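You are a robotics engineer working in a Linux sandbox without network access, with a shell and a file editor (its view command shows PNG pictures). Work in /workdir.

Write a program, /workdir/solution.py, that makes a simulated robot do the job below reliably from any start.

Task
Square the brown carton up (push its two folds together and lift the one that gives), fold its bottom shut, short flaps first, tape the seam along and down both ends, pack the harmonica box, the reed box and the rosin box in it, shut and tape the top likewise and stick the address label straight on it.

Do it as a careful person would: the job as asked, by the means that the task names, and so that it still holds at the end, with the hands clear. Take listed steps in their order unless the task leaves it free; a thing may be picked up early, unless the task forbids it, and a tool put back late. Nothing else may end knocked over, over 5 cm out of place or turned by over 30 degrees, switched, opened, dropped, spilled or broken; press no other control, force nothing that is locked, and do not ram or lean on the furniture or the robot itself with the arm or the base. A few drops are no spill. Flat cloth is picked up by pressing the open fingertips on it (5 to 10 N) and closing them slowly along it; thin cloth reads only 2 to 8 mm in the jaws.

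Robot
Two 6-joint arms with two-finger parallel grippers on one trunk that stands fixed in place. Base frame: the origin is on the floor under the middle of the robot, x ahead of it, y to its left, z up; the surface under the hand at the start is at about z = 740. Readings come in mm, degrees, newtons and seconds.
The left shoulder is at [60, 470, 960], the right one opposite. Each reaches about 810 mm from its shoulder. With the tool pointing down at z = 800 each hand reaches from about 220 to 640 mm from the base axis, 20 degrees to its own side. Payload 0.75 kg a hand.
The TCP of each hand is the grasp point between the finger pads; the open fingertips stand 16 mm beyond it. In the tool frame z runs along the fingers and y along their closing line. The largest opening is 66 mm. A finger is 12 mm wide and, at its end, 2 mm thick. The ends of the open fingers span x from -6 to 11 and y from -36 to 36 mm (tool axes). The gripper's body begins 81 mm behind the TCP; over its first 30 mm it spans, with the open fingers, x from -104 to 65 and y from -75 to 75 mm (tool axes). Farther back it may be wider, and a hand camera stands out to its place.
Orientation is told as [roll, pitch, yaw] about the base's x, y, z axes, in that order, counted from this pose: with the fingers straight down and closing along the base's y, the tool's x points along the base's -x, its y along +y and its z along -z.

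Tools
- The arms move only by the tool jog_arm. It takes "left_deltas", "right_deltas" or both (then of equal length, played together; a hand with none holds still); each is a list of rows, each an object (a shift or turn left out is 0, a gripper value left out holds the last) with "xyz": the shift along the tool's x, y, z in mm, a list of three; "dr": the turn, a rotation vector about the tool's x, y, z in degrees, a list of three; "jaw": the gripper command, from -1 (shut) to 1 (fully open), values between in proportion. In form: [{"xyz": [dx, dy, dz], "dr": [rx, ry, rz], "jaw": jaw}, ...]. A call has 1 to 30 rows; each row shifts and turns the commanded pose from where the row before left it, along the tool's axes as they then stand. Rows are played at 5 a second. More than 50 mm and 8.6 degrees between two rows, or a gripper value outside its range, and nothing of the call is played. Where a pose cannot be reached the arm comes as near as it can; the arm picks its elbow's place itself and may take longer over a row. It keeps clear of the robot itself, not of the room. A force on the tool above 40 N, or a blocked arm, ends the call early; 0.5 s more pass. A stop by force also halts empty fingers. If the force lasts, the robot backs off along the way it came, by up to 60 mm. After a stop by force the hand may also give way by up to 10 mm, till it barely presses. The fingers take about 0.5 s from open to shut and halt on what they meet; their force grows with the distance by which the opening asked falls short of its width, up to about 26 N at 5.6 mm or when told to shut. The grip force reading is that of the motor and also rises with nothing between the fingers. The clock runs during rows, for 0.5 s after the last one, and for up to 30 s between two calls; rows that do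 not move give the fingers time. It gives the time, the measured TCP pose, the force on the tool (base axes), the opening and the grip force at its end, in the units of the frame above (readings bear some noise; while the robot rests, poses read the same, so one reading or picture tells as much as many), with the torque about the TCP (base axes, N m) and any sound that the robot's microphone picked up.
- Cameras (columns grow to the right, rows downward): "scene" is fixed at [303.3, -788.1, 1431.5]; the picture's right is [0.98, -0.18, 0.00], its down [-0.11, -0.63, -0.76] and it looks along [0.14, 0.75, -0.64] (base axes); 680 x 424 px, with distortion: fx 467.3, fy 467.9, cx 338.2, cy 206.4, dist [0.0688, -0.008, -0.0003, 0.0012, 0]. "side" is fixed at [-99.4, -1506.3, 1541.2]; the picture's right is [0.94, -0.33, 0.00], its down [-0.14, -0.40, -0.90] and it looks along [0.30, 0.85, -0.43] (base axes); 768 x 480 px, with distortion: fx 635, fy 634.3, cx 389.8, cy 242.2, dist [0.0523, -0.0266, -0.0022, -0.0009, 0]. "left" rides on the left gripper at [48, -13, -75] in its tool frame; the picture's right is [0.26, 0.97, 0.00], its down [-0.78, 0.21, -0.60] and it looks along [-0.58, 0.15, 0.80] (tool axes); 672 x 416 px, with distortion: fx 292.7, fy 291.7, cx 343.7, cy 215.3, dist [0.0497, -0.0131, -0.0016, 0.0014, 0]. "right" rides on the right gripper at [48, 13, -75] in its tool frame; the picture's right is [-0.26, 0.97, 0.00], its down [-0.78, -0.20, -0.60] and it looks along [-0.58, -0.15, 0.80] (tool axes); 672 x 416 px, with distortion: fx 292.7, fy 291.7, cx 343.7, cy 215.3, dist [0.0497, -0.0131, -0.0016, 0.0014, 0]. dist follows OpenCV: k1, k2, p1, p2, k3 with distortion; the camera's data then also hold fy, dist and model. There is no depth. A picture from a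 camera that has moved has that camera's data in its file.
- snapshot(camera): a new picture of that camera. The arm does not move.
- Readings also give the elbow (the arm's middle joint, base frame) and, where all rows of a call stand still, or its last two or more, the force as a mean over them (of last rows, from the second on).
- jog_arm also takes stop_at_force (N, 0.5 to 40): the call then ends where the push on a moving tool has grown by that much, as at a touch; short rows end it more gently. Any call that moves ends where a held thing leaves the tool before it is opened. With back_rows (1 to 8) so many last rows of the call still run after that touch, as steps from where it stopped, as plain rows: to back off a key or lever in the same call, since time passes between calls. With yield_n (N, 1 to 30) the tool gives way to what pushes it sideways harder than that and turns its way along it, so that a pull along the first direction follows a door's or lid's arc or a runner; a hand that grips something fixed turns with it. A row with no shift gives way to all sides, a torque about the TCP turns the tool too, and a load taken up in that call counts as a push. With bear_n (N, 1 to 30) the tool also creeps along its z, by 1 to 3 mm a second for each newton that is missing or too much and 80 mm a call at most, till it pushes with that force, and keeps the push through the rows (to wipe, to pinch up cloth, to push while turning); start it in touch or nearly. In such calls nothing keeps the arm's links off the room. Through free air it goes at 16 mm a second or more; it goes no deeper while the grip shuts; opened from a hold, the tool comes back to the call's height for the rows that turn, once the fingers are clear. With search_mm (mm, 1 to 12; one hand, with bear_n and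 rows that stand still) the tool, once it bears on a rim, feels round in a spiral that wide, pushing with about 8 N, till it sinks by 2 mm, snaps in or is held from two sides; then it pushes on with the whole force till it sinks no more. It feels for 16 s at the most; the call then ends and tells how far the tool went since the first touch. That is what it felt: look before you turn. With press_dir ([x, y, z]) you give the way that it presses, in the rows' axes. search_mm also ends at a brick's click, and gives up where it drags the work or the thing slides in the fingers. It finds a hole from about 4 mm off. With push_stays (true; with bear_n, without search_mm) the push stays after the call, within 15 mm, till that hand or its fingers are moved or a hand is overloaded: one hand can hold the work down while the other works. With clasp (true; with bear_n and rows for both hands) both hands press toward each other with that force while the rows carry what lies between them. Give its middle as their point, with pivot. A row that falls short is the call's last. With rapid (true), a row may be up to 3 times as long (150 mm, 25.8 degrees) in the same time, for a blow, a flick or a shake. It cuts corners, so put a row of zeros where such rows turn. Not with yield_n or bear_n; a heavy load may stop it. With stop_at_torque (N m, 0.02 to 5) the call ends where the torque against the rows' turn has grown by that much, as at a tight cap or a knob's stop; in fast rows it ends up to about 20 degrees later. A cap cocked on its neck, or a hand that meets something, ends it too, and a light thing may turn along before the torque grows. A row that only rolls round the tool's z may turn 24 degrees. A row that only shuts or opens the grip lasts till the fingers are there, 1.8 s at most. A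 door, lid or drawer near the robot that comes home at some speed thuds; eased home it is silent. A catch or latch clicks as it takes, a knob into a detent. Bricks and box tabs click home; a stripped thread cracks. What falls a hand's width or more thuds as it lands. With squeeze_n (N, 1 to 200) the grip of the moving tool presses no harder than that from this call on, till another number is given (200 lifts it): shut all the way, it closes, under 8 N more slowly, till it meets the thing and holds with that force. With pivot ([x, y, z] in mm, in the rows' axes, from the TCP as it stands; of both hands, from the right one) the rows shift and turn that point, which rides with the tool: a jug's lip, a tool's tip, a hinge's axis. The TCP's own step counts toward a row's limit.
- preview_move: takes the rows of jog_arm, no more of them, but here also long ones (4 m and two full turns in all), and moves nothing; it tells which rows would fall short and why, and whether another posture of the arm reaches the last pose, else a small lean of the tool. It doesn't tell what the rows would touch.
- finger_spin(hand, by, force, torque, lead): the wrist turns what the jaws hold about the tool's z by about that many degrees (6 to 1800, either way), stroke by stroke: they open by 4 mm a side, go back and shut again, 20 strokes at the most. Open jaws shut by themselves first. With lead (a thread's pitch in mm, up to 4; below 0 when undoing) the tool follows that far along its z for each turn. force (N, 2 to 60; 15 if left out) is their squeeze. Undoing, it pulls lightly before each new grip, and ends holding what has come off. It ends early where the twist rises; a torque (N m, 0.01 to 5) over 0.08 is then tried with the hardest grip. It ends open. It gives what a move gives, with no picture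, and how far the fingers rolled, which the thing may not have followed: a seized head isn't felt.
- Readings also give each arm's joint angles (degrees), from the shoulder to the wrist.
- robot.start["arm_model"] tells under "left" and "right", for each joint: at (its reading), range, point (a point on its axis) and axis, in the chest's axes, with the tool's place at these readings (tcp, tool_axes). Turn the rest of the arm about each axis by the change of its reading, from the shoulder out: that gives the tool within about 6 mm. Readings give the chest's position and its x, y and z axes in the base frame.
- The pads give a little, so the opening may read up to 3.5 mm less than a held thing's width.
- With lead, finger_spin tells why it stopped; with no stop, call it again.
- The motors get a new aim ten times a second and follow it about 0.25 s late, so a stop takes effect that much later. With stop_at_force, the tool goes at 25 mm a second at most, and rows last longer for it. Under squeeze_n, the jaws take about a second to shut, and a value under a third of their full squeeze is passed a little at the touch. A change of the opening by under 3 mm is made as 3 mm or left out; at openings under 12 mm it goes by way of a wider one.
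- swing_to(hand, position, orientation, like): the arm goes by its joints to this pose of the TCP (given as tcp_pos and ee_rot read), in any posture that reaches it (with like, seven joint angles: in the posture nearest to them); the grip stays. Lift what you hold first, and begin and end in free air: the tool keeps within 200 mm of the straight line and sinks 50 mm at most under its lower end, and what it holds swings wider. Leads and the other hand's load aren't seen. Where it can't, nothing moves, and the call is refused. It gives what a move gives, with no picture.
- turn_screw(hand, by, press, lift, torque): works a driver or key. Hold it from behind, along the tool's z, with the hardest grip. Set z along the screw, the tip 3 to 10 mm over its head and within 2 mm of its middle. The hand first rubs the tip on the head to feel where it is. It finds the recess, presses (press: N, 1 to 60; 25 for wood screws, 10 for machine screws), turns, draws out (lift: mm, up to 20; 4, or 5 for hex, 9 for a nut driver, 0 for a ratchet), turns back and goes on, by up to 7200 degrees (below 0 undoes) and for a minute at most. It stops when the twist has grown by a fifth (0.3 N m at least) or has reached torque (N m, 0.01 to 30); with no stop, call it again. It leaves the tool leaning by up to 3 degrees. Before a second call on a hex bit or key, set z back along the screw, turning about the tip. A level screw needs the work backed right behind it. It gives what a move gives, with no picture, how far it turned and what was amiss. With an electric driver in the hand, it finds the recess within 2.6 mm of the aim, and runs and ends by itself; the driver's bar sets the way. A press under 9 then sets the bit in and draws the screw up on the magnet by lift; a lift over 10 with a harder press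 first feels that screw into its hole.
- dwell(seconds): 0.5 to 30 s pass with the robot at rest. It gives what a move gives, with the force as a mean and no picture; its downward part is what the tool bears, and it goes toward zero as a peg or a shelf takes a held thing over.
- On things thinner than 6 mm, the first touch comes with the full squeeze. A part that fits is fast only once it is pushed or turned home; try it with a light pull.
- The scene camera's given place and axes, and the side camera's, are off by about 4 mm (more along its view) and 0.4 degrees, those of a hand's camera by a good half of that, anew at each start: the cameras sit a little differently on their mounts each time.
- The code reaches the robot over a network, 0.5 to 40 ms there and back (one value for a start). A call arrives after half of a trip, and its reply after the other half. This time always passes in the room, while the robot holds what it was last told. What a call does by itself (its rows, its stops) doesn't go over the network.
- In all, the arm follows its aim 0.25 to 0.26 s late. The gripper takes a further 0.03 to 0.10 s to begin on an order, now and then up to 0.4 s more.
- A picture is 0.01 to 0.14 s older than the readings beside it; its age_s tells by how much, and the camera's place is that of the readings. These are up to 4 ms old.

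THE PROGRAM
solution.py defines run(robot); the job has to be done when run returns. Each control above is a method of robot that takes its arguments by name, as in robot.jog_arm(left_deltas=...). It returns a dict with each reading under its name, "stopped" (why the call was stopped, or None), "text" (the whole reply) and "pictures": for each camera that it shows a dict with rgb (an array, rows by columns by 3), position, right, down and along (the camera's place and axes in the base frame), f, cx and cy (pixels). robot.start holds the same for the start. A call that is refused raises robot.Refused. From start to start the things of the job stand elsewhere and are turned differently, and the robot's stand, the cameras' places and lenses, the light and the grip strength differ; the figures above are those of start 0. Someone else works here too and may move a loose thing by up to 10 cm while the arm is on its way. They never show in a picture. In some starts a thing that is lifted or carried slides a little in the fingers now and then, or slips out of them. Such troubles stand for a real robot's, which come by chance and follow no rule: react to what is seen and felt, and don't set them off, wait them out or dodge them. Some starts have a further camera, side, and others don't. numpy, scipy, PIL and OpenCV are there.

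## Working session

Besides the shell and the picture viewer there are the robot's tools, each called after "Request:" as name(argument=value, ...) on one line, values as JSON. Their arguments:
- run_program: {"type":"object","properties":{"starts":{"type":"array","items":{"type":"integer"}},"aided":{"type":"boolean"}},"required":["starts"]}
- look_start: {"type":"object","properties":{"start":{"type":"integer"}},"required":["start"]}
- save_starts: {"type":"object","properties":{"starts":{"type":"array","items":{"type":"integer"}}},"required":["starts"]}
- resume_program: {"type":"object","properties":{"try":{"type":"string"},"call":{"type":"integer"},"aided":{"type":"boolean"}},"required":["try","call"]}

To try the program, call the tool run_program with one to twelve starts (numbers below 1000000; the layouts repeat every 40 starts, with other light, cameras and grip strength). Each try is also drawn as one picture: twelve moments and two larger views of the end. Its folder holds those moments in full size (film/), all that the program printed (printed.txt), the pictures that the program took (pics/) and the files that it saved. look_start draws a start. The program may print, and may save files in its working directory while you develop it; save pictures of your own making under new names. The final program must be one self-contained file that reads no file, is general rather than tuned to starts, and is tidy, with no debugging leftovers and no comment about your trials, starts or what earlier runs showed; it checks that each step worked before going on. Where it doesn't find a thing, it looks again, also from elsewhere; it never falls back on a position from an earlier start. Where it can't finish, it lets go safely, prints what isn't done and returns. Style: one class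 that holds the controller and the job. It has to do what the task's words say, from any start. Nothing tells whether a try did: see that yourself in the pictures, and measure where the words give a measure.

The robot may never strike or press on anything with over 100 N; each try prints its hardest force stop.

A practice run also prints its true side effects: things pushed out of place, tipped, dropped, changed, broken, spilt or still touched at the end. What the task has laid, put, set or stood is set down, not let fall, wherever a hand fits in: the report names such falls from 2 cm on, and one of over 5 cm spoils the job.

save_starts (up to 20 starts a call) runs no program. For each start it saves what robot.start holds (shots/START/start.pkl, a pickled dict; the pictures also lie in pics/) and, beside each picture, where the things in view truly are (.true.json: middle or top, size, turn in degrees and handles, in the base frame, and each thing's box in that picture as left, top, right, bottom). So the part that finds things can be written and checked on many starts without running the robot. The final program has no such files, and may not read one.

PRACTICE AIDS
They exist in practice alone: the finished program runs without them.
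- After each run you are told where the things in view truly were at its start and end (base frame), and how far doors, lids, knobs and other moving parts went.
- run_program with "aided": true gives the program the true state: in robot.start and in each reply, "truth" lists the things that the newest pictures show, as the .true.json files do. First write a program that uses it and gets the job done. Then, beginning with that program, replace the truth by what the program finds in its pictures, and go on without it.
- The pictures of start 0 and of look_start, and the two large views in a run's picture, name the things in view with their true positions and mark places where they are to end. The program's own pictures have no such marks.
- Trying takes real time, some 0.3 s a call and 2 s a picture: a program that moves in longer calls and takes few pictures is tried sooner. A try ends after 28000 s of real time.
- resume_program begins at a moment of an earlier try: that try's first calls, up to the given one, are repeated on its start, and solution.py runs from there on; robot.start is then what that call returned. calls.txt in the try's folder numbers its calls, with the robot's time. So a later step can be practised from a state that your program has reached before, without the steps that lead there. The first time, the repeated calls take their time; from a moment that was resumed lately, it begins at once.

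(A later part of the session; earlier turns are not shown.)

```bash
cd /workdir; cat work/src/40_plan.py work/src/50_square.py work/src/52_stand.py work/src/55_clasp.py
```

```text
    # ---- Making room

    def spot(self, wish, reaches, overhang):
        """The carton's place near wish that is on the table, clear of the feeder and within reaches of the two shoulders."""
        rim = rim_of(LENGTH, BREADTH, (20, 75))

        def merit(by):
            balls = carried(shifted(wish, by), rim)
            rooms = (balls[:, 0].min() - max(self.edge - overhang, 205),
                     room_between(balls, self.room["label"] + self.room["clutter"]) - 20,
                     *[reach - np.linalg.norm((wish[0] + by - SHOULDER[hand])[:2]) for hand, reach in zip(HANDS, reaches)])
            return -np.sum(np.minimum(rooms, 0) ** 2) - 0.5 * np.linalg.norm(by)

        return shifted(wish, max((vec(x, y, 0) for x in range(-48, 90, 4) for y in range(-40, 72, 4)), key=merit))

    def taping_place(self):
        return self.spot(level(378, -135, TABLE, -50), (684, 500), 35)

    def packing_place(self):
        return self.spot(level(335, -35, TABLE, -85), (568, 580), 15)

    def squaring_room(self, flat):
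        """How well the flat carton can be squared where flat puts it, with the small boxes out of the way; under 0 it can't."""
        checks = {"ignore": ("carton", "table", *ITEMS), "absent": ITEMS}
        fold = placed(flat, LEFT_FOLD)
        sweep = np.vstack([carried(fold, lattice(np.linspace(-137, 137, 7), np.linspace(-330, 20, 9), (75,), 0)),
                           carried(flat, rim_of(205, 137, (8,)))])
        room = min(room_between(sweep, self.obstacles(*checks["ignore"])), 28 - abs(wrap(yaw_of(flat) + 90)),
                   carried(flat, lattice((-215, 215), (-30,), (0,)))[:, 0].min() - self.edge)
        tube = placed(level(0, -235, BREADTH, -90), (ORIGIN[0], rx(90)))
        for hand, way, options in ((RIGHT, poking, [()]), (LEFT, stopping, [(90,), (-90,)]), (RIGHT, forking, [(90,), (-90,)]),
                                   (LEFT, lambda *hold: [on_tube(tube, *hold)], TUBE_HOLDS)):
            if room >= 0:
                room = min(room, self.best_score(hand, lambda *option: [placed(fold, pose) for pose in way(*option)], options,
                                                 gap=OPENING * (way is forking), **checks))
        return room

    def squaring_place(self):
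        """The flat carton's place if it can be squared there, else a near one at which it can, or None."""
        flat = self.things["carton"].frame
        if self.squaring_room(flat) > 0.5:
            return flat
        places = sorted(itertools.product(range(345, 461, 12), range(-310, -110, 12), (yaw_of(flat), *range(-106, -73, 8))),
                        key=lambda p: math.hypot(p[0] - 390, p[1] + 250, 2 * (p[2] + 90)) + 90 * (p[2] != yaw_of(flat)))
        frames = (level(x, y, TABLE, yaw) for x, y, yaw in places)
        return next((flat for flat in frames if self.squaring_room(flat) > 5), None)

    def lies_flat(self):
        carton = self.things["carton"]
        return carton.shape is flat_shape or carton.shape is tube_shape and carton.extras[0] < 20

    def gun_room(self, grasp, frame=None):
        tool = placed(frame or self.things["gun"].frame, grasp)
        return self.best_score(RIGHT, lambda: [shifted(tool, 80 * UP), tool], ignore=("gun",), gap=50)

    def moving_grasp(self, *frames):
        """A grasp with which the gun can be taken or laid at all of frames, or None."""
        return next((grasp for least in (3, 0) for grasp in MOVING_GRASPS
                     if all(self.gun_room(grasp, frame) > least for frame in frames)), None)

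    def move_gun_aside(self):
        """Lays the gun where it can be taken for taping and leaves room to square the carton."""
        gun = self.things["gun"]
        for x, y in sorted(itertools.product(range(-30, 121, 30), range(0, -181, -30)), key=lambda by: math.hypot(*by)):
            aside = level(*gun.frame[0] + (x, y, 0), min(yaw_of(gun.frame), 15))
            self.register("gun", moved(gun, aside))
            fits = (room_between(carried(aside, GUN), self.room["clutter"]) > 10 and self.gun_room(TAPING_GRASP) > 5
                    and self.moving_grasp(gun.frame, aside) and (not self.lies_flat() or self.squaring_place()))
            self.register("gun", gun)
            if fits:
                return self.move_gun(aside)
        raise RuntimeError("there is no other place for the gun")

    def zones(self, flat):
        """The parts of the table that the work needs, if the carton is squared where flat puts it."""
        return (blocks(flat, ((-80, 0, 0), (590, 300, 100))) + blocks(self.things["carton"].frame, ((0, 0, 0), (440, 300, 100)))
                + blocks(self.taping_place(), ((0, 0, 0), (340, 260, 100))) + blocks(self.packing_place(), ((-60, 0, 0), (470, 260, 100))))

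    def park(self, name, zones):
        """Sets a small box down on the table at the left, outside zones."""
        known = self.things[name]

        def free(frame):
            box, with_fingers = footprint(known, frame), footprint(known, frame, 22)
            return (box[:, 0].min() > self.edge + 5 and box[:, 1].max() < self.end - 5 and room_between(box, zones) > 10
                    and room_between(with_fingers, self.obstacles("table", name)) > 16)

        spots = sorted(itertools.product(range(290, 580, 10), range(160, 440, 10)), key=lambda p: math.hypot(p[0] - 330, 3 * (p[1] - 280)))
        frames = (level(x, y, known.frame[0][2], 0) for x, y in spots)
        spot = next(filter(free, frames), None)
        if spot is None:
            raise RuntimeError(f"there is no room for the {name}")
        self.carry(name, [[placed(spot, level(0, 0, up, about)) for up in (60, 0)] for about in (0, 180)])

    def slide_flat(self, goal):
        """Slides the flat carton to goal. If it has to be turned, this is done on the way where there is most room."""
        start = self.things["carton"].frame
        rim, obstacles = rim_of(205, 137, (8,)), self.obstacles("carton", "table", "shelf")
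        spots = rim_of(180, 112, (10,))[:, :3]

        def merit(via):
            turning = between((via, start[1]), (via, goal[1]), 7)
            frames = between(start, turning[0], 4)[1:] + turning + between(turning[-1], goal, 4)
            balls = np.vstack([carried(frame, rim) for frame in frames])
            reach = max(np.linalg.norm((frame[0] + spots @ frame[1].T - SHOULDER[LEFT])[:, :2], axis=1).min() for frame in turning)
            room = min(room_between(balls, obstacles), balls[:, 0].min() - 170, 2 * (615 - reach), 12)
            return room - 0.03 * (2 * np.linalg.norm(via - start[0]) + np.linalg.norm(via - goal[0]))

        if apart(start, goal)[1] > 1:
            via = max((start[0] + (x, y, 0) for x in range(-120, 121, 15) for y in range(-90, 151, 15)), key=merit)
            if np.linalg.norm(via - start[0]) > 10:
                self.drag("carton", (via, start[1]), [10 * UP])
            for turned in between((via, start[1]), (via, goal[1]), math.ceil(apart(start, goal)[1] / 32) + 1)[1:]:
                self.drag("carton", turned, spots[::2], HANDS)
        flat = self.things["carton"].frame
        if self.squaring_room(flat) < 2:
            self.drag("carton", (goal[0], flat[1]), [10 * UP])

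    def dragging(self, hand, start, goal, spot, tilt, roll):
        """A hand's poses for dragging a thing from start to goal by a spot on it. Two hands take opposite spots."""
        tool = lean(heading(start[0] - SHOULDER[hand]), tilt, roll)
        poses = [tip_at(frame[0] + frame[1] @ (spot * (SIDE[hand], SIDE[hand], 1)), tool) for frame in between(start, goal, 4)]
        return [shifted(poses[0], 60 * UP), *poses, shifted(poses[-1], 60 * UP)]

    def drag(self, name, goal, spots, hands=(RIGHT,)):
        """Slides a thing to goal with the shut fingertips of one hand or both pressed on it, and looks where it has got to."""
        known = self.things[name]
        self.grip({hand: 0 for hand in hands})
        ways, _ = self.ready(lambda hand, *option: self.dragging(hand, known.frame, goal, *option), {hand: DRAG_HOLDS for hand in hands},
                             [(spot,) for spot in spots], ignore=(name,))
        self.confirm(name)
        self.follow(part(ways, 1, 2), step=8)
        pressed = {hand: [pressing(hand, pose, -5 * UP) for pose in ways[hand][1:-1]] for hand in hands}
        self.follow(pressed, step=7, hold=1)
        self.settle({hand: (vec(*ways[hand][-2][0][:2], self.goal(hand)[0][2]), None) for hand in hands}, 3, (1, 1, 0))
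        self.show("dragged")
        self.follow(part(ways, -2), step=10)
        self.locate(name, moved(known, goal), known, hands=HANDS if name == "carton" else hands)

    # ---- Squaring the carton

    def square_up(self, over=138):
        """Pushes the carton's two folds together, lifts the one that gives, and bends the creases so that they stay square."""
        carton = self.things["carton"]
        fold, angle = placed(carton.frame, LEFT_FOLD), 0 if carton.shape is flat_shape else carton.extras[0]

        def follow(step=8, **ways):
            self.follow({hand: [placed(fold, pose) for pose in poses] for hand, poses in ways.items()}, step=step)

        def ready(hand, way, options=((),)):
            return self.ready_one(hand, lambda *option: [placed(fold, pose) for pose in way(*option)], options, ignore=("carton",))[1]

        self.grip({LEFT: 0, RIGHT: 0})
        roll, = ready(LEFT, stopping, [(90,), (-90,)])
        if angle < 9:
            ready(RIGHT, poking)
            self.confirm("carton")
            follow(6, left=[stop(roll, 0, 0, 12)], right=[poke(0, 0, 10, -4)])
            self.confirm("carton")
            self.hope_for(tube_shape, extras=(15,))
            self.touch_table(LEFT, 4)
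            self.touch_table(RIGHT, 4.5)
            follow(6, left=[stop(roll, 0)], right=[poke(0, 0)])
            self.show("in")
            angles = [0, 4, 8, 16, 25, 35, 45, 55, 65, 55, 45, 35, 25]
            pushes = np.interp(angles, (8, 25), (1.2, 0.3))
            follow(left=[stop(roll, push) for push in pushes[:9]], right=[poke(*step) for step in zip(angles, pushes)][:9])
            self.show("65")
            follow(left=[stop(roll, push) for push in pushes[9:]], right=[poke(*step) for step in zip(angles, pushes)][9:])
            follow(right=[poke(25, 0, 20, 8), poke(25, 0, 30, 60)])
            self.show("poked")
            angle = 14
        else:
            follow(6, left=[stop(roll, 0, 0, 12), stop(roll)])
        self.grip({RIGHT: OPENING})
        twist, = ready(RIGHT, lambda roll: forking(roll, angle), [(90,), (-90,)])
        follow(20, right=[fork(twist, angle, 0, 0, 25, 8)])
        follow(right=[fork(twist, angle, 0, 0, 0, 3), *[fork(twist, a) for a in np.linspace(angle, 70, 10)[1:]]])
        self.show("70")
        follow(left=[stop(roll, 0, 0, 0, 12), stop(roll, 0, SHIFT, 0, 10)], right=[fork(twist, 70), fork(twist, 70, SHIFT)])
        follow(right=[fork(twist, a, SHIFT) for a in (76, 82, 87)])
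        for _ in range(3):
            pushed = (self.miss(LEFT) @ fold[1])[1] + 2
            lead = pushed - (self.miss(RIGHT) @ fold[1])[1]
            follow(right=[fork(twist, 87, SHIFT - lead)])
        self.show("87")
        follow(10, left=[stop(roll, 0, SHIFT, 30, 20), stop(roll, 0, SHIFT, 90, 70)],
               right=[fork(twist, 92, SHIFT - lead), fork(twist, 100, SHIFT - (lead + pushed) / 2)])
        self.travel(LEFT, REST)
        angles = np.linspace(104, over, 10)
        slides = [SHIFT - pushed + max(0, 170 * (cos(110) - cos(a))) for a in angles]
        self.hoped = [thing(tube_shape, "brown", placed(carton.frame, level(slides[-1], 0, 0, 0)), (a,)) for a in (90, 60, 15)]
        follow(6, right=[fork(twist, *step) for step in zip(angles, slides)])
        self.show("over")
        for _ in range(2):
            self.call("dwell", seconds=30)
        self.show("dwelt")
        follow(right=[*[fork(twist, a, slides[-1]) for a in np.linspace(over, 88, 10)], fork(twist, 88, slides[-1], 0, 20, 45)])
        self.show("free")
        self.review()

    def touch_table(self, hand, depth):
        """With the fingertips aimed depth into the table: takes the height at which they rest as the table's."""
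        self.note("touch", hand, self.miss(hand)[2] - depth)
        self.shift[hand] = self.shift[hand] - np.clip(self.miss(hand)[2] - depth, -2, 2) * UP

    def stand_up(self):
        """Takes the lying tube by its upper near flap and stands it at the taping place, that end up."""
        tube, place = placed(self.things["carton"].frame, TUBE), self.taping_place()
        swing = turn_between(tube[1], place[1])[2]

        def tipped(pitch, lift):
            """The tube pitched up over its far lower edge, which is drawn to its place on the way."""
            late = max(pitch, 60)
            frame = tube[1] @ rz((late - 60) / 30 * swing)
            first = tube[0] + tube[1] @ vec(85 * cos(self.things["carton"].extras[0]), -TALL, 0)
            last = place[0] + frame @ (vec(0, -BREADTH, 0) + rx(90 - late) @ vec(0, 2 * BREADTH, 2 * TALL))
            axes = frame @ rx(90 - pitch)
            centre = first + min(pitch / 50, 1) * (last - first) - axes @ vec(0, BREADTH, TALL)
            return vec(*centre[:2], TABLE + BREADTH * cos(pitch) + TALL * sin(pitch) + lift), axes

        track = [tipped(*step) for step in zip((0, 10, 20, 30, 40, 50, 60, 68, 76, 84, 90), (0, 2, 3, 4, 6, 8, 8, 5, 4, 3, 0))]

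        def way(*hold):
            return [on_tube(track[0], *hold, 50), *[on_tube(box, *hold) for box in track], on_tube(track[-1], *hold, 50)]

        self.grip({LEFT: 48})
        poses, _ = self.ready_one(LEFT, way, TUBE_HOLDS, ignore=("carton",))
        self.confirm("carton", LEFT)
        self.go(LEFT, poses[1], step=10)
        self.grip({LEFT: 0})
        self.check_grip(LEFT, "flap", 3)
        self.hope_for(upturned_shape, shifted(place, (TALL + WALL) * UP), (0,) * 4)
        self.show("pinched")
        self.go(LEFT, *poses[2:-1], step=10, angle=3)
        self.grip({LEFT: 40})
        self.go(LEFT, poses[-1], step=10)
        self.show("free")
        self.review()

    # ---- Moving the whole carton

    def tow(self, place):
        """Slides the open carton to place, holding it by a long flap."""
        carton = self.things["carton"]
        track = between(carton.frame, level(*place[0][:2], carton.frame[0][2], yaw_of(place)), 4)

        def way(side, *hold):
            steps = [(track[0], 45), *[(top, 0) for top in track], (track[-1], 45)]
            return [on_flap(top, side, carton.extras[1 + side], *hold, back) for top, back in steps]

        tilts = (85, 75, 62) if carton.extras[3] > 75 else (50, 40, 25)
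        self.grip({LEFT: 36})
        poses, _ = self.ready_one(LEFT, way, itertools.product((-1, 1), tilts, (0, 180)), ignore=("carton",))
        self.confirm("carton")
        self.go(LEFT, poses[1], step=8)
        self.grip({LEFT: 0})
        self.check_grip(LEFT, "flap", 3)
        self.hope_for(frame=track[-1])
        self.go(LEFT, *poses[2:-1], step=8, angle=3, hold=1)
        self.settle({LEFT: poses[-2]}, axes=(1, 1, 0))
        self.show("towed")
        self.go(LEFT, poses[-2], hold=1)
        self.grip({LEFT: 36})
        self.go(LEFT, poses[-1], step=10)
        self.review()

    def turn_over(self):
        """Lifts the taped carton between the finger pads, rolls it over and sets it down at the packing place."""
        place = self.packing_place()
        top = self.things["carton"].frame
        goal = level(max(place[0][0] + 15, self.edge + BREADTH + 5), -90, top[0][2], yaw_of(place))
        if any(apart(top, goal) > (50, 14)):
            self.drag("carton", goal, [vec(95, y, 1) for y in (45, -45)], HANDS)
        top = self.things["carton"].frame
        swing = turn_between(top[1], place[1])[2]
        first, last = top[0] - 72 * UP, place[0] + 72 * UP
        aloft = vec(*(first + last)[:2] / 2, TABLE + 240)
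        steps = [(first + 15 * UP, 0, 25), (first, 0, 4), (first, 0, 0), (first + 90 * UP, 0, 0),
                 *[(aloft, over, 0) for over in np.linspace(0, 180, 9)], *[(last + up * UP, 180, 0) for up in (100, 15, -2)],
                 (last, 180, 6), (last + 15 * UP, 180, 25)]

        def clasp(hand, box, tilt, off):
            inward = vec(-SIDE[hand], 0, 0)
            pose = touching(-(LENGTH + off) * inward, lean(90 + 90 * SIDE[hand], tilt, 180), inward)
            return pressing(hand, placed(box, pose), (0 if off else 12) * box[1] @ inward)

        def way(hand, sense, skew):
            return [clasp(hand, (middle, top[1] @ rz(swing * over / 180) @ rx(sense * over + skew)), 90 - 12 * cos(over), off) for middle, over, off in steps]

        self.grip({hand: OPENING for hand in HANDS})
        ways, _ = self.ready(way, {hand: [(0,), (18,), (-18,)] for hand in HANDS}, [(1,), (-1,)], ignore=("carton",))
        self.confirm("carton")
        self.follow(part(ways, 1, 3), step=6)
        self.hope_for(upright_shape, shifted(place, UPRIGHT * UP), (0,) * 4)
        self.show("clasp")
        self.follow(part(ways, 3, -2), step=9, angle=4)
        self.show("carried")
        self.follow(part(ways, -2), step=6)
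        self.review()
```

```bash
cd /workdir; cat work/src/58_pack.py work/src/60_fold.py work/src/70_tape.py
```

```text
    # ---- Moving the small boxes

    def plan_carry(self, name, frame, routes):
        """The best way to take a small box at frame and set it down along one of routes, lists of its poses; or None."""
        _, width, height = self.things[name].extras
        opening = min(OPENING, width + 16)
        for hand in HANDS:
            plans = []
            for tilt, roll in itertools.product((0, 12, -12, 22, -22, 40, -40), (0, 180)):
                grasp = tip_at((0, 0, 8 - height / 2), lean(0, tilt, roll))
                tool = placed(frame, grasp)
                first, path = self.rate(hand, [shifted(tool, 70 * UP), tool], (name,), opening)
                if first > 0:
                    fingers = self.balls(hand, path[1], opening)[:2 * len(FINGER)]
                    first = min(first, 2 * room_between(fingers, self.obstacles("table", name)) + 12)
                for route in routes if first > 0 else ():
                    second, later = self.rate(hand, [placed(pose, grasp) for pose in route], (name,), width + 10)
                    if second > 0:
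                        plans.append(SimpleNamespace(merit=min(first, second) + 0.05 * (first + second), hand=hand, grasp=grasp,
                                                     opening=opening, first=path[0], later=later[0], route=route))
            if plans:
                return max(plans, key=lambda plan: plan.merit)
        return None

    def draw_near(self, name, routes):
        """Drags a small box that no hand can take to a place at which one can."""
        box = self.things[name]
        start, (length, width, height) = box.frame, box.extras
        spots = [vec(x * (length / 2 - 9), y * (width / 2 - 9), height / 2) for x in (0, 1, -1) for y in (0, 1, -1)]
        obstacles = self.obstacles("table", name)
        least = min(room_between(footprint(box, start), obstacles), 5) - 2
        for by in sorted(itertools.product(range(-160, 161, 20), repeat=2), key=lambda by: math.hypot(*by))[1:]:
            goal = shifted(start, (*by, 0))
            if (goal[0][0] > self.edge + 25 and all(room_between(footprint(box, frame), obstacles) > least for frame in between(start, goal, 8))
                    and getattr(self.plan_carry(name, goal, routes), "merit", 0) > 4):
                for spot, hand in itertools.product(spots, HANDS):
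                    if self.best_score(hand, lambda *hold: self.dragging(hand, start, goal, spot, *hold), DRAG_HOLDS, ignore=(name,)) > 0:
                        self.clear_for(hand)
                        return self.drag(name, goal, [spot], (hand,))
        raise RuntimeError(f"no hand finds a way to move the {name}")

    def carry(self, name, routes):
        """Takes a small box and sets it down along the best of routes, lists of its poses."""
        self.handled = name
        for _ in range(3):
            plan = self.plan_carry(name, self.things[name].frame, routes)
            if plan:
                break
            self.draw_near(name, routes)
        else:
            raise RuntimeError(f"the {name} doesn't come within reach")
        hand, (length, width, _) = plan.hand, self.things[name].extras
        self.note(name, hand, plan.grasp[1][:, 2], "score %.0f" % plan.merit)
        self.clear_for(hand)
        self.grip({hand: OPENING})
        self.travel(hand, plan.first)
        above = shifted(placed(self.confirm(name, hand), plan.grasp), 28 * UP)
        self.go(hand, above)
        tool = placed(self.confirm(name, hand), plan.grasp)
        self.grip({hand: plan.opening})
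        self.settle({hand: shifted(tool, 28 * UP)})
        self.nudge(hand, -28 * UP, step=8)
        self.grip({hand: 0}, squeeze_n=10)
        self.show("gripped")
        self.take(hand, name, width, plan.grasp, vec(*[(x * (length - width), 0, 0, width / 2) for x in (-0.5, 0, 0.5)]))
        self.go(hand, shifted(tool, 70 * UP), step=10)
        self.travel(hand, plan.later)
        self.set_down(hand, plan.route, width + 8)

    def check_grip(self, hand, name, width):
        if not max(width - 6, 0.6) < self.gap(hand) < width + 4:
            raise RuntimeError(f"the {name} isn't in the {hand} hand")

    def check_hold(self, hand):
        if self.gap(hand) < 12:
            raise RuntimeError(f"the {self.holds[hand]} has slipped from the {hand} hand")

    def take(self, hand, name, width, grasp, balls, weight=0):
        """Checks that a hand holds a thing, which is these balls in its own frame, and from now on counts it as its load."""
        self.check_grip(hand, name, width)
        inside = seen_from(grasp, ORIGIN)
        self.holds[hand], self.grasp[hand], self.load[hand] = name, grasp, carried(inside, balls)
        self.burden[hand] = weight, inside[0]
        del self.room[name]

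    def set_down(self, hand, route, opening):
        """Takes what a hand holds along route, a list of its poses, lets go of it and comes back the same way."""
        name = self.holds[hand]
        poses = [placed(pose, self.grasp[hand]) for pose in route]
        self.check_hold(hand)
        self.settle({hand: poses[0]})
        poses = [shifted(pose, self.goal(hand)[0] - poses[0][0]) for pose in poses]
        self.go(hand, *poses[1:-1], shifted(poses[-1], 10 * UP), step=12)
        self.go(hand, poses[-1], step=4)
        self.check_hold(hand)
        self.show("down")
        self.unload(hand)
        self.go(hand, poses[-1], hold=1)
        self.grip({hand: opening}, squeeze_n=200)
        self.register(name, moved(self.things[name], level(*route[-1][0], yaw_of(route[-1]))))
        self.handled = None
        self.go(hand, *poses[-2::-1], step=12)
        self.grip({hand: OPENING})

    def unload(self, hand):
        self.holds[hand], self.load[hand], self.burden[hand] = None, np.zeros((0, 4)), (0, np.zeros(3))

    def pack(self, name):
        """Sets a box into the carton: the two long ones side by side in its middle, the small one on them."""
        top = self.things["carton"].frame
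        side = {"reed box": 1, "harmonica box": -1, "rosin box": 0}[name]
        floor = -95 if side else max(self.things[other].extras[2] for other in ITEMS if other != name) - 96
        _, width, height = self.things[name].extras
        rest = floor + width / 2 * sin(15 * abs(side)) + height / 2 * cos(15 * side)
        steps = [(0, 135, 0), (0, 20, 0), (0, rest + 35, 0), (28, rest + 27, 15), (28, rest, 15)]
        self.room["carton"] = blocks(top, *[((s * (LENGTH - 2), 0, -8), (4, 2 * BREADTH, 188)) for s in (1, -1)],
                                     *[((0, s * (BREADTH - 2), -8), (2 * LENGTH, 4, 188)) for s in (1, -1)])
        self.carry(name, [[placed(top, (vec(0, y * side, z), rx(roll * side) @ rz(about))) for y, z, roll in steps] for about in (0, 180)])
        self.register("carton", self.things["carton"])
        self.handled = name
        if not self.is_packed(name):
            raise RuntimeError(f"the {name} isn't in the carton")
        self.handled = None

    def is_packed(self, name):
        """Looks into the open carton, and tells whether a small box is in it."""
        top = self.things["carton"].frame
        view = self.look(LEFT, top[0] - 75 * UP, itertools.product((yaw_of(top), yaw_of(top) + 180), (0, 8), (350, 400)))
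        points = carried(top, lattice(range(-110, 111, 5), range(-75, 76, 5), (-65,)))[:, :3]
        shown = sample(likeness(view, ITEM_COLOURS[name]), project(view, self.eye(view), points)[None]) > 0.3
        self.note("inside", name, 25 * shown.sum())
        if 25 * shown.sum() < 700:
            return False
        self.room.pop(name, None)
        self.done.add(f"pack the {name}")
        return True

    # ---- Folding the flaps

    def fold_short(self, over=150):
        """Folds in both short flaps, so far and for so long that they spring back to level."""
        top = self.things["carton"].frame

        def push(hand, tilt, roll, angle, back=0):
            end = SIDE[hand]
            normal = vec(end * cos(angle), 0, sin(angle))
            point = vec(end * 120, 0, -3.5) + 64 * vec(-end * sin(angle), 0, cos(angle)) + (3.5 + back) * normal
            tool = lean(90 + 90 * end, np.interp(angle, (0, 50, 95, 150), (tilt, 42, 42, 8)), roll)
            return placed(top, touching(point, tool, -normal))

        def way(*hold):
            return [shifted(push(*hold, 0, 15), 45 * UP), push(*hold, 0, 12), *[push(*hold, a) for a in np.linspace(0, over, 10)],
                    push(*hold, 120, 5), push(*hold, 95, 10), backed(push(*hold, 90, 30), 70)]

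        self.grip({hand: 0 for hand in HANDS})
        ways, _ = self.ready(way, {hand: list(itertools.product((42, 30), (0, 180))) for hand in HANDS}, ignore=("carton",))
        self.confirm("carton")
        for flaps in ((0, 90, 0, 90), (0, 90, 0, 0), (0, 0, 0, 90)):
            self.hope_for(extras=flaps)
        self.follow(part(ways, 1, -3), step=8)
        for seconds in (4, 8, 16):
            self.settle({hand: ways[hand][-4] for hand in HANDS})
            self.call("dwell", seconds=seconds)
        self.show("dwelt")
        self.follow(part(ways, -3), step=12)
        self.review()

    def fold_long(self, side, angle=80):
        """Takes a long flap by its left edge and turns it in, pressing the carton on the table meanwhile."""
        top, flaps = self.things["carton"].frame, self.things["carton"].extras.copy()
        angles = np.linspace(flaps[1 + side], angle, 9)

        def way(*hold):
            steps = [(angles[0], 55), *[(a, 0) for a in angles], (0.75 * angle, 0), (0.5 * angle, 0), (0.5 * angle, 55)]
            return [on_flap(top, side, a, *hold, back) for a, back in steps]

        self.grip({LEFT: 36})
        poses, _ = self.ready_one(LEFT, way, itertools.product((85, 75), (0, 180)), ignore=("carton",))
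        self.confirm("carton")
        self.go(LEFT, poses[1], step=8)
        self.grip({LEFT: 0})
        self.check_grip(LEFT, "flap", 3)
        flaps[1 + side] = 38
        self.hope_for(extras=flaps)
        self.show("pinched")
        forces = np.interp(angles, (0, 20, 45, 80), (8, 9, 5, 2.5))
        self.go(LEFT, *[pressing(LEFT, pose, -force * UP, (0, 0, 0)) for pose, force in zip(poses[1:], forces)], step=6, hold=3)
        self.show("folded")
        self.go(LEFT, *poses[-3:-1], step=8)
        self.grip({LEFT: 36})
        self.go(LEFT, poses[-1], step=10)
        self.review()

    def hold_shut(self, force=14):
        """Presses the near long flap down with the right hand, then both with the open left fingers astride the seam."""
        top = self.things["carton"].frame

        def helper(tilt, roll, angle, back=0):
            normal = vec(0, -cos(angle), sin(angle))
            point = vec(70, 1.75 - BREADTH, 0) + 58 * vec(0, sin(angle), cos(angle)) + (1.75 + back) * normal
            return placed(top, touching(point, lean(90, tilt, roll), -normal))

        def press(tilt, roll, height):
            return placed(top, tip_at((-75, np.interp(height, (5, 52), (-3, 13)), 2 + height), lean(0, tilt, roll)))

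        def way(hand, *hold):
            if hand == LEFT:
                return [press(*hold, 95)] * 6 + [press(*hold, height) for height in (52, 25, 0)]
            return [shifted(helper(*hold, 30, 20), 35 * UP), *[helper(*hold, a) for a in (35, 50, 65, 78, 88, 88, 88, 88)]]

        self.grip({LEFT: OPENING, RIGHT: 0})
        ways, holds = self.ready(way, {LEFT: list(itertools.product((35, 45), (0, 180))),
                                       RIGHT: list(itertools.product((25, 40), (0, 180)))}, ignore=("carton",))
        self.confirm("carton")
        for angle in (90, 53):
            self.hope_for(extras=(angle, 90, angle, 90))
        self.follow(part(ways, 1, 6), step=8)
        self.settle({RIGHT: ways[RIGHT][5]})
        self.show("near")
        self.things["carton"].extras[0] = 88
        top = self.glance("carton")
        poses = way(LEFT, *holds[LEFT])
        self.go(LEFT, *poses[6:], step=8)
        self.go(LEFT, pressing(LEFT, poses[-1], -force * UP), step=6)
        self.show("both")
        self.nudge(RIGHT, 60 * UP)
        self.things["carton"].extras[:] = 90
        return self.glance("carton")

    # ---- Taping

    def take_gun(self, grasp):
        """Takes the gun, which lies on its side, by its handle."""
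        self.handled, gun = "gun", self.things["gun"].frame
        self.grip({RIGHT: OPENING})
        self.ready_one(RIGHT, lambda: [shifted(placed(gun, grasp), up * UP) for up in (80, 0)], ignore=("gun",), gap=50)
        self.go(RIGHT, shifted(placed(self.confirm("gun", RIGHT), grasp), 35 * UP))
        gun = self.confirm("gun", RIGHT)
        tool = placed(gun, grasp)
        self.grip({RIGHT: 50})
        self.go(RIGHT, tool, step=8)
        self.settle({RIGHT: tool})
        self.grip({RIGHT: 0}, squeeze_n=200)
        self.take(RIGHT, "gun", 23, seen_from(gun, self.pose(RIGHT)), GUN, 4.5)
        self.go(RIGHT, shifted(tool, 30 * UP), shifted(tool, 110 * UP), step=8)
        self.show("lifted", ("scene",))

    def put_back(self, hand, place=None):
        """Lays what a hand holds where it was taken from, or at place; or as near to this as it can."""
        def way(x, about):
            frame = placed(shifted(place or self.things[self.holds[hand]].frame, (x, 0, 0)), level(0, 0, 0, about))
            return [shifted(frame, up * UP) for up in (90, 45, 0)]

        def reached(route):
            return self.best_score(hand, lambda: [placed(pose, self.grasp[hand]) for pose in route[:2]]) > 0

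        route = next(filter(reached, itertools.starmap(way, itertools.product((0, 12, -12, 30, 60), (0, 8, -8)))), way(0, 0))
        self.ready_one(hand, lambda: [placed(pose, self.grasp[hand]) for pose in route[:2]])
        self.set_down(hand, route, min(self.gap(hand) + 28, OPENING))

    def move_gun(self, place):
        self.take_gun(self.moving_grasp(self.things["gun"].frame, place) or MOVING_GRASPS[0])
        self.put_back(RIGHT, place)
        self.confirm("gun", RIGHT)

    def steady(self, top):
        """Presses the shut left fingertips on the far flap, so that the carton stays in place. Gives the pose above that spot."""
        def way(*hold):
            return [placed(top, tip_at((-10, 60 + height / 2, 2 + height), lean(*hold))) for height in (40, 0)]

        self.grip({LEFT: 0})
        (above, on), _ = self.ready_one(LEFT, way, itertools.product((-45, -60, -75), (50, 60), (0, 180)), ignore=("carton",))
        self.go(LEFT, on, pressing(LEFT, on, -12 * UP), step=6)
        return above

    def tape(self):
        """Holds the flaps shut with the left hand, and tapes up the right end, along the seam and down the left end."""
        top = self.hold_shut()
        self.take_gun(TAPING_GRASP)
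        score, path = self.rate(RIGHT, [pose for stretch in taping(top, self.grasp[RIGHT]) for pose in stretch], ("carton",))
        self.note("taping score", score)
        if score < 0:
            raise RuntimeError("the gun doesn't reach along the seam")
        self.travel(RIGHT, path[0])
        for force in (5, 6.5, 8):
            # The gun's weight swivels it between the pads, by four fifths of what the pictures make of it.
            grasp = between(self.grasp[RIGHT], self.in_hand(RIGHT, (5, 1, 5, 1, 6, 1)), 6)[4]
            start, first, second, cut = taping(self.glance("carton"), grasp, force)
            if not self.chain({RIGHT: start + first + second + cut}, self.aimed, 20, 5):
                raise RuntimeError("the gun doesn't reach along the seam")
            self.go(RIGHT, start[0])
            self.settle({RIGHT: start[0]})
            self.heard = []
            self.go(RIGHT, *start[1:3], step=5, hold=2)
            self.show("on"); self.roller(top, grasp)
            self.go(RIGHT, start[3], step=6, hold=1)
            if "rip" in self.heard:
                break
            self.note("NO RIP")
            self.go(RIGHT, shifted(start[3], 30 * top[1][:, 0]), start[0], step=8)
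        else:
            raise RuntimeError("the tape doesn't stick")
        self.go(RIGHT, *first, step=6)
        self.show("half"); self.roller(top, grasp)
        self.go(LEFT, shifted(self.pose(LEFT), 15 * UP), placed(top, tip_at((-130, 30, 60), lean(-10, 45, 0))), step=10)
        above = self.steady(top)
        self.go(RIGHT, *second, step=6)
        self.show("second"); self.roller(top, grasp)
        self.go(RIGHT, *cut, step=10)
        self.go(LEFT, above, step=10)
        self.put_back(RIGHT)
        self.review()
        self.check_tape()

    def check_tape(self):
        """Looks along the seam from both ends. Raises unless the flaps are shut and the tape runs down both ends."""
        carton = self.things["carton"]
        if min(carton.extras) < 75:
            raise RuntimeError("the flaps have sprung open")
        for hand in HANDS:
            end, azimuth = SIDE[hand], yaw_of(carton.frame) + 90 + 90 * SIDE[hand]
            view = self.look(hand, carton.frame[0] + carton.frame[1] @ (end * 70, 0, 0),
                             [(azimuth + by, tilt, 300) for by in (0, -25, 25, -45, 45) for tilt in (40, 55)])
            for xs, zs in ((np.arange(10, 115, 5), (2,)), ((LENGTH,), np.arange(-32, -7, 4))):
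                on, beside = (self.brownness(view, carried(carton.frame, lattice(end * vec(*xs), ys, zs))) for ys in ((-8, 8), (-55, 55)))
                self.note("tape", hand, np.percentile(on, (20, 50)) * 100, np.percentile(beside, (50, 90)) * 100)
                if np.percentile(on, 20) < np.median(beside) + 0.05:
                    raise RuntimeError(f"the tape is missing at the {hand} end")

    def brownness(self, view, balls):
        """How deep the colour is at these points: the tape's is deeper than the card's."""
        colours = sample(view.balanced, project(view, self.eye(view), balls[:, :3])[None])[0]
        return 1 - colours[:, 2] / (colours[:, 0] + 0.01)
```

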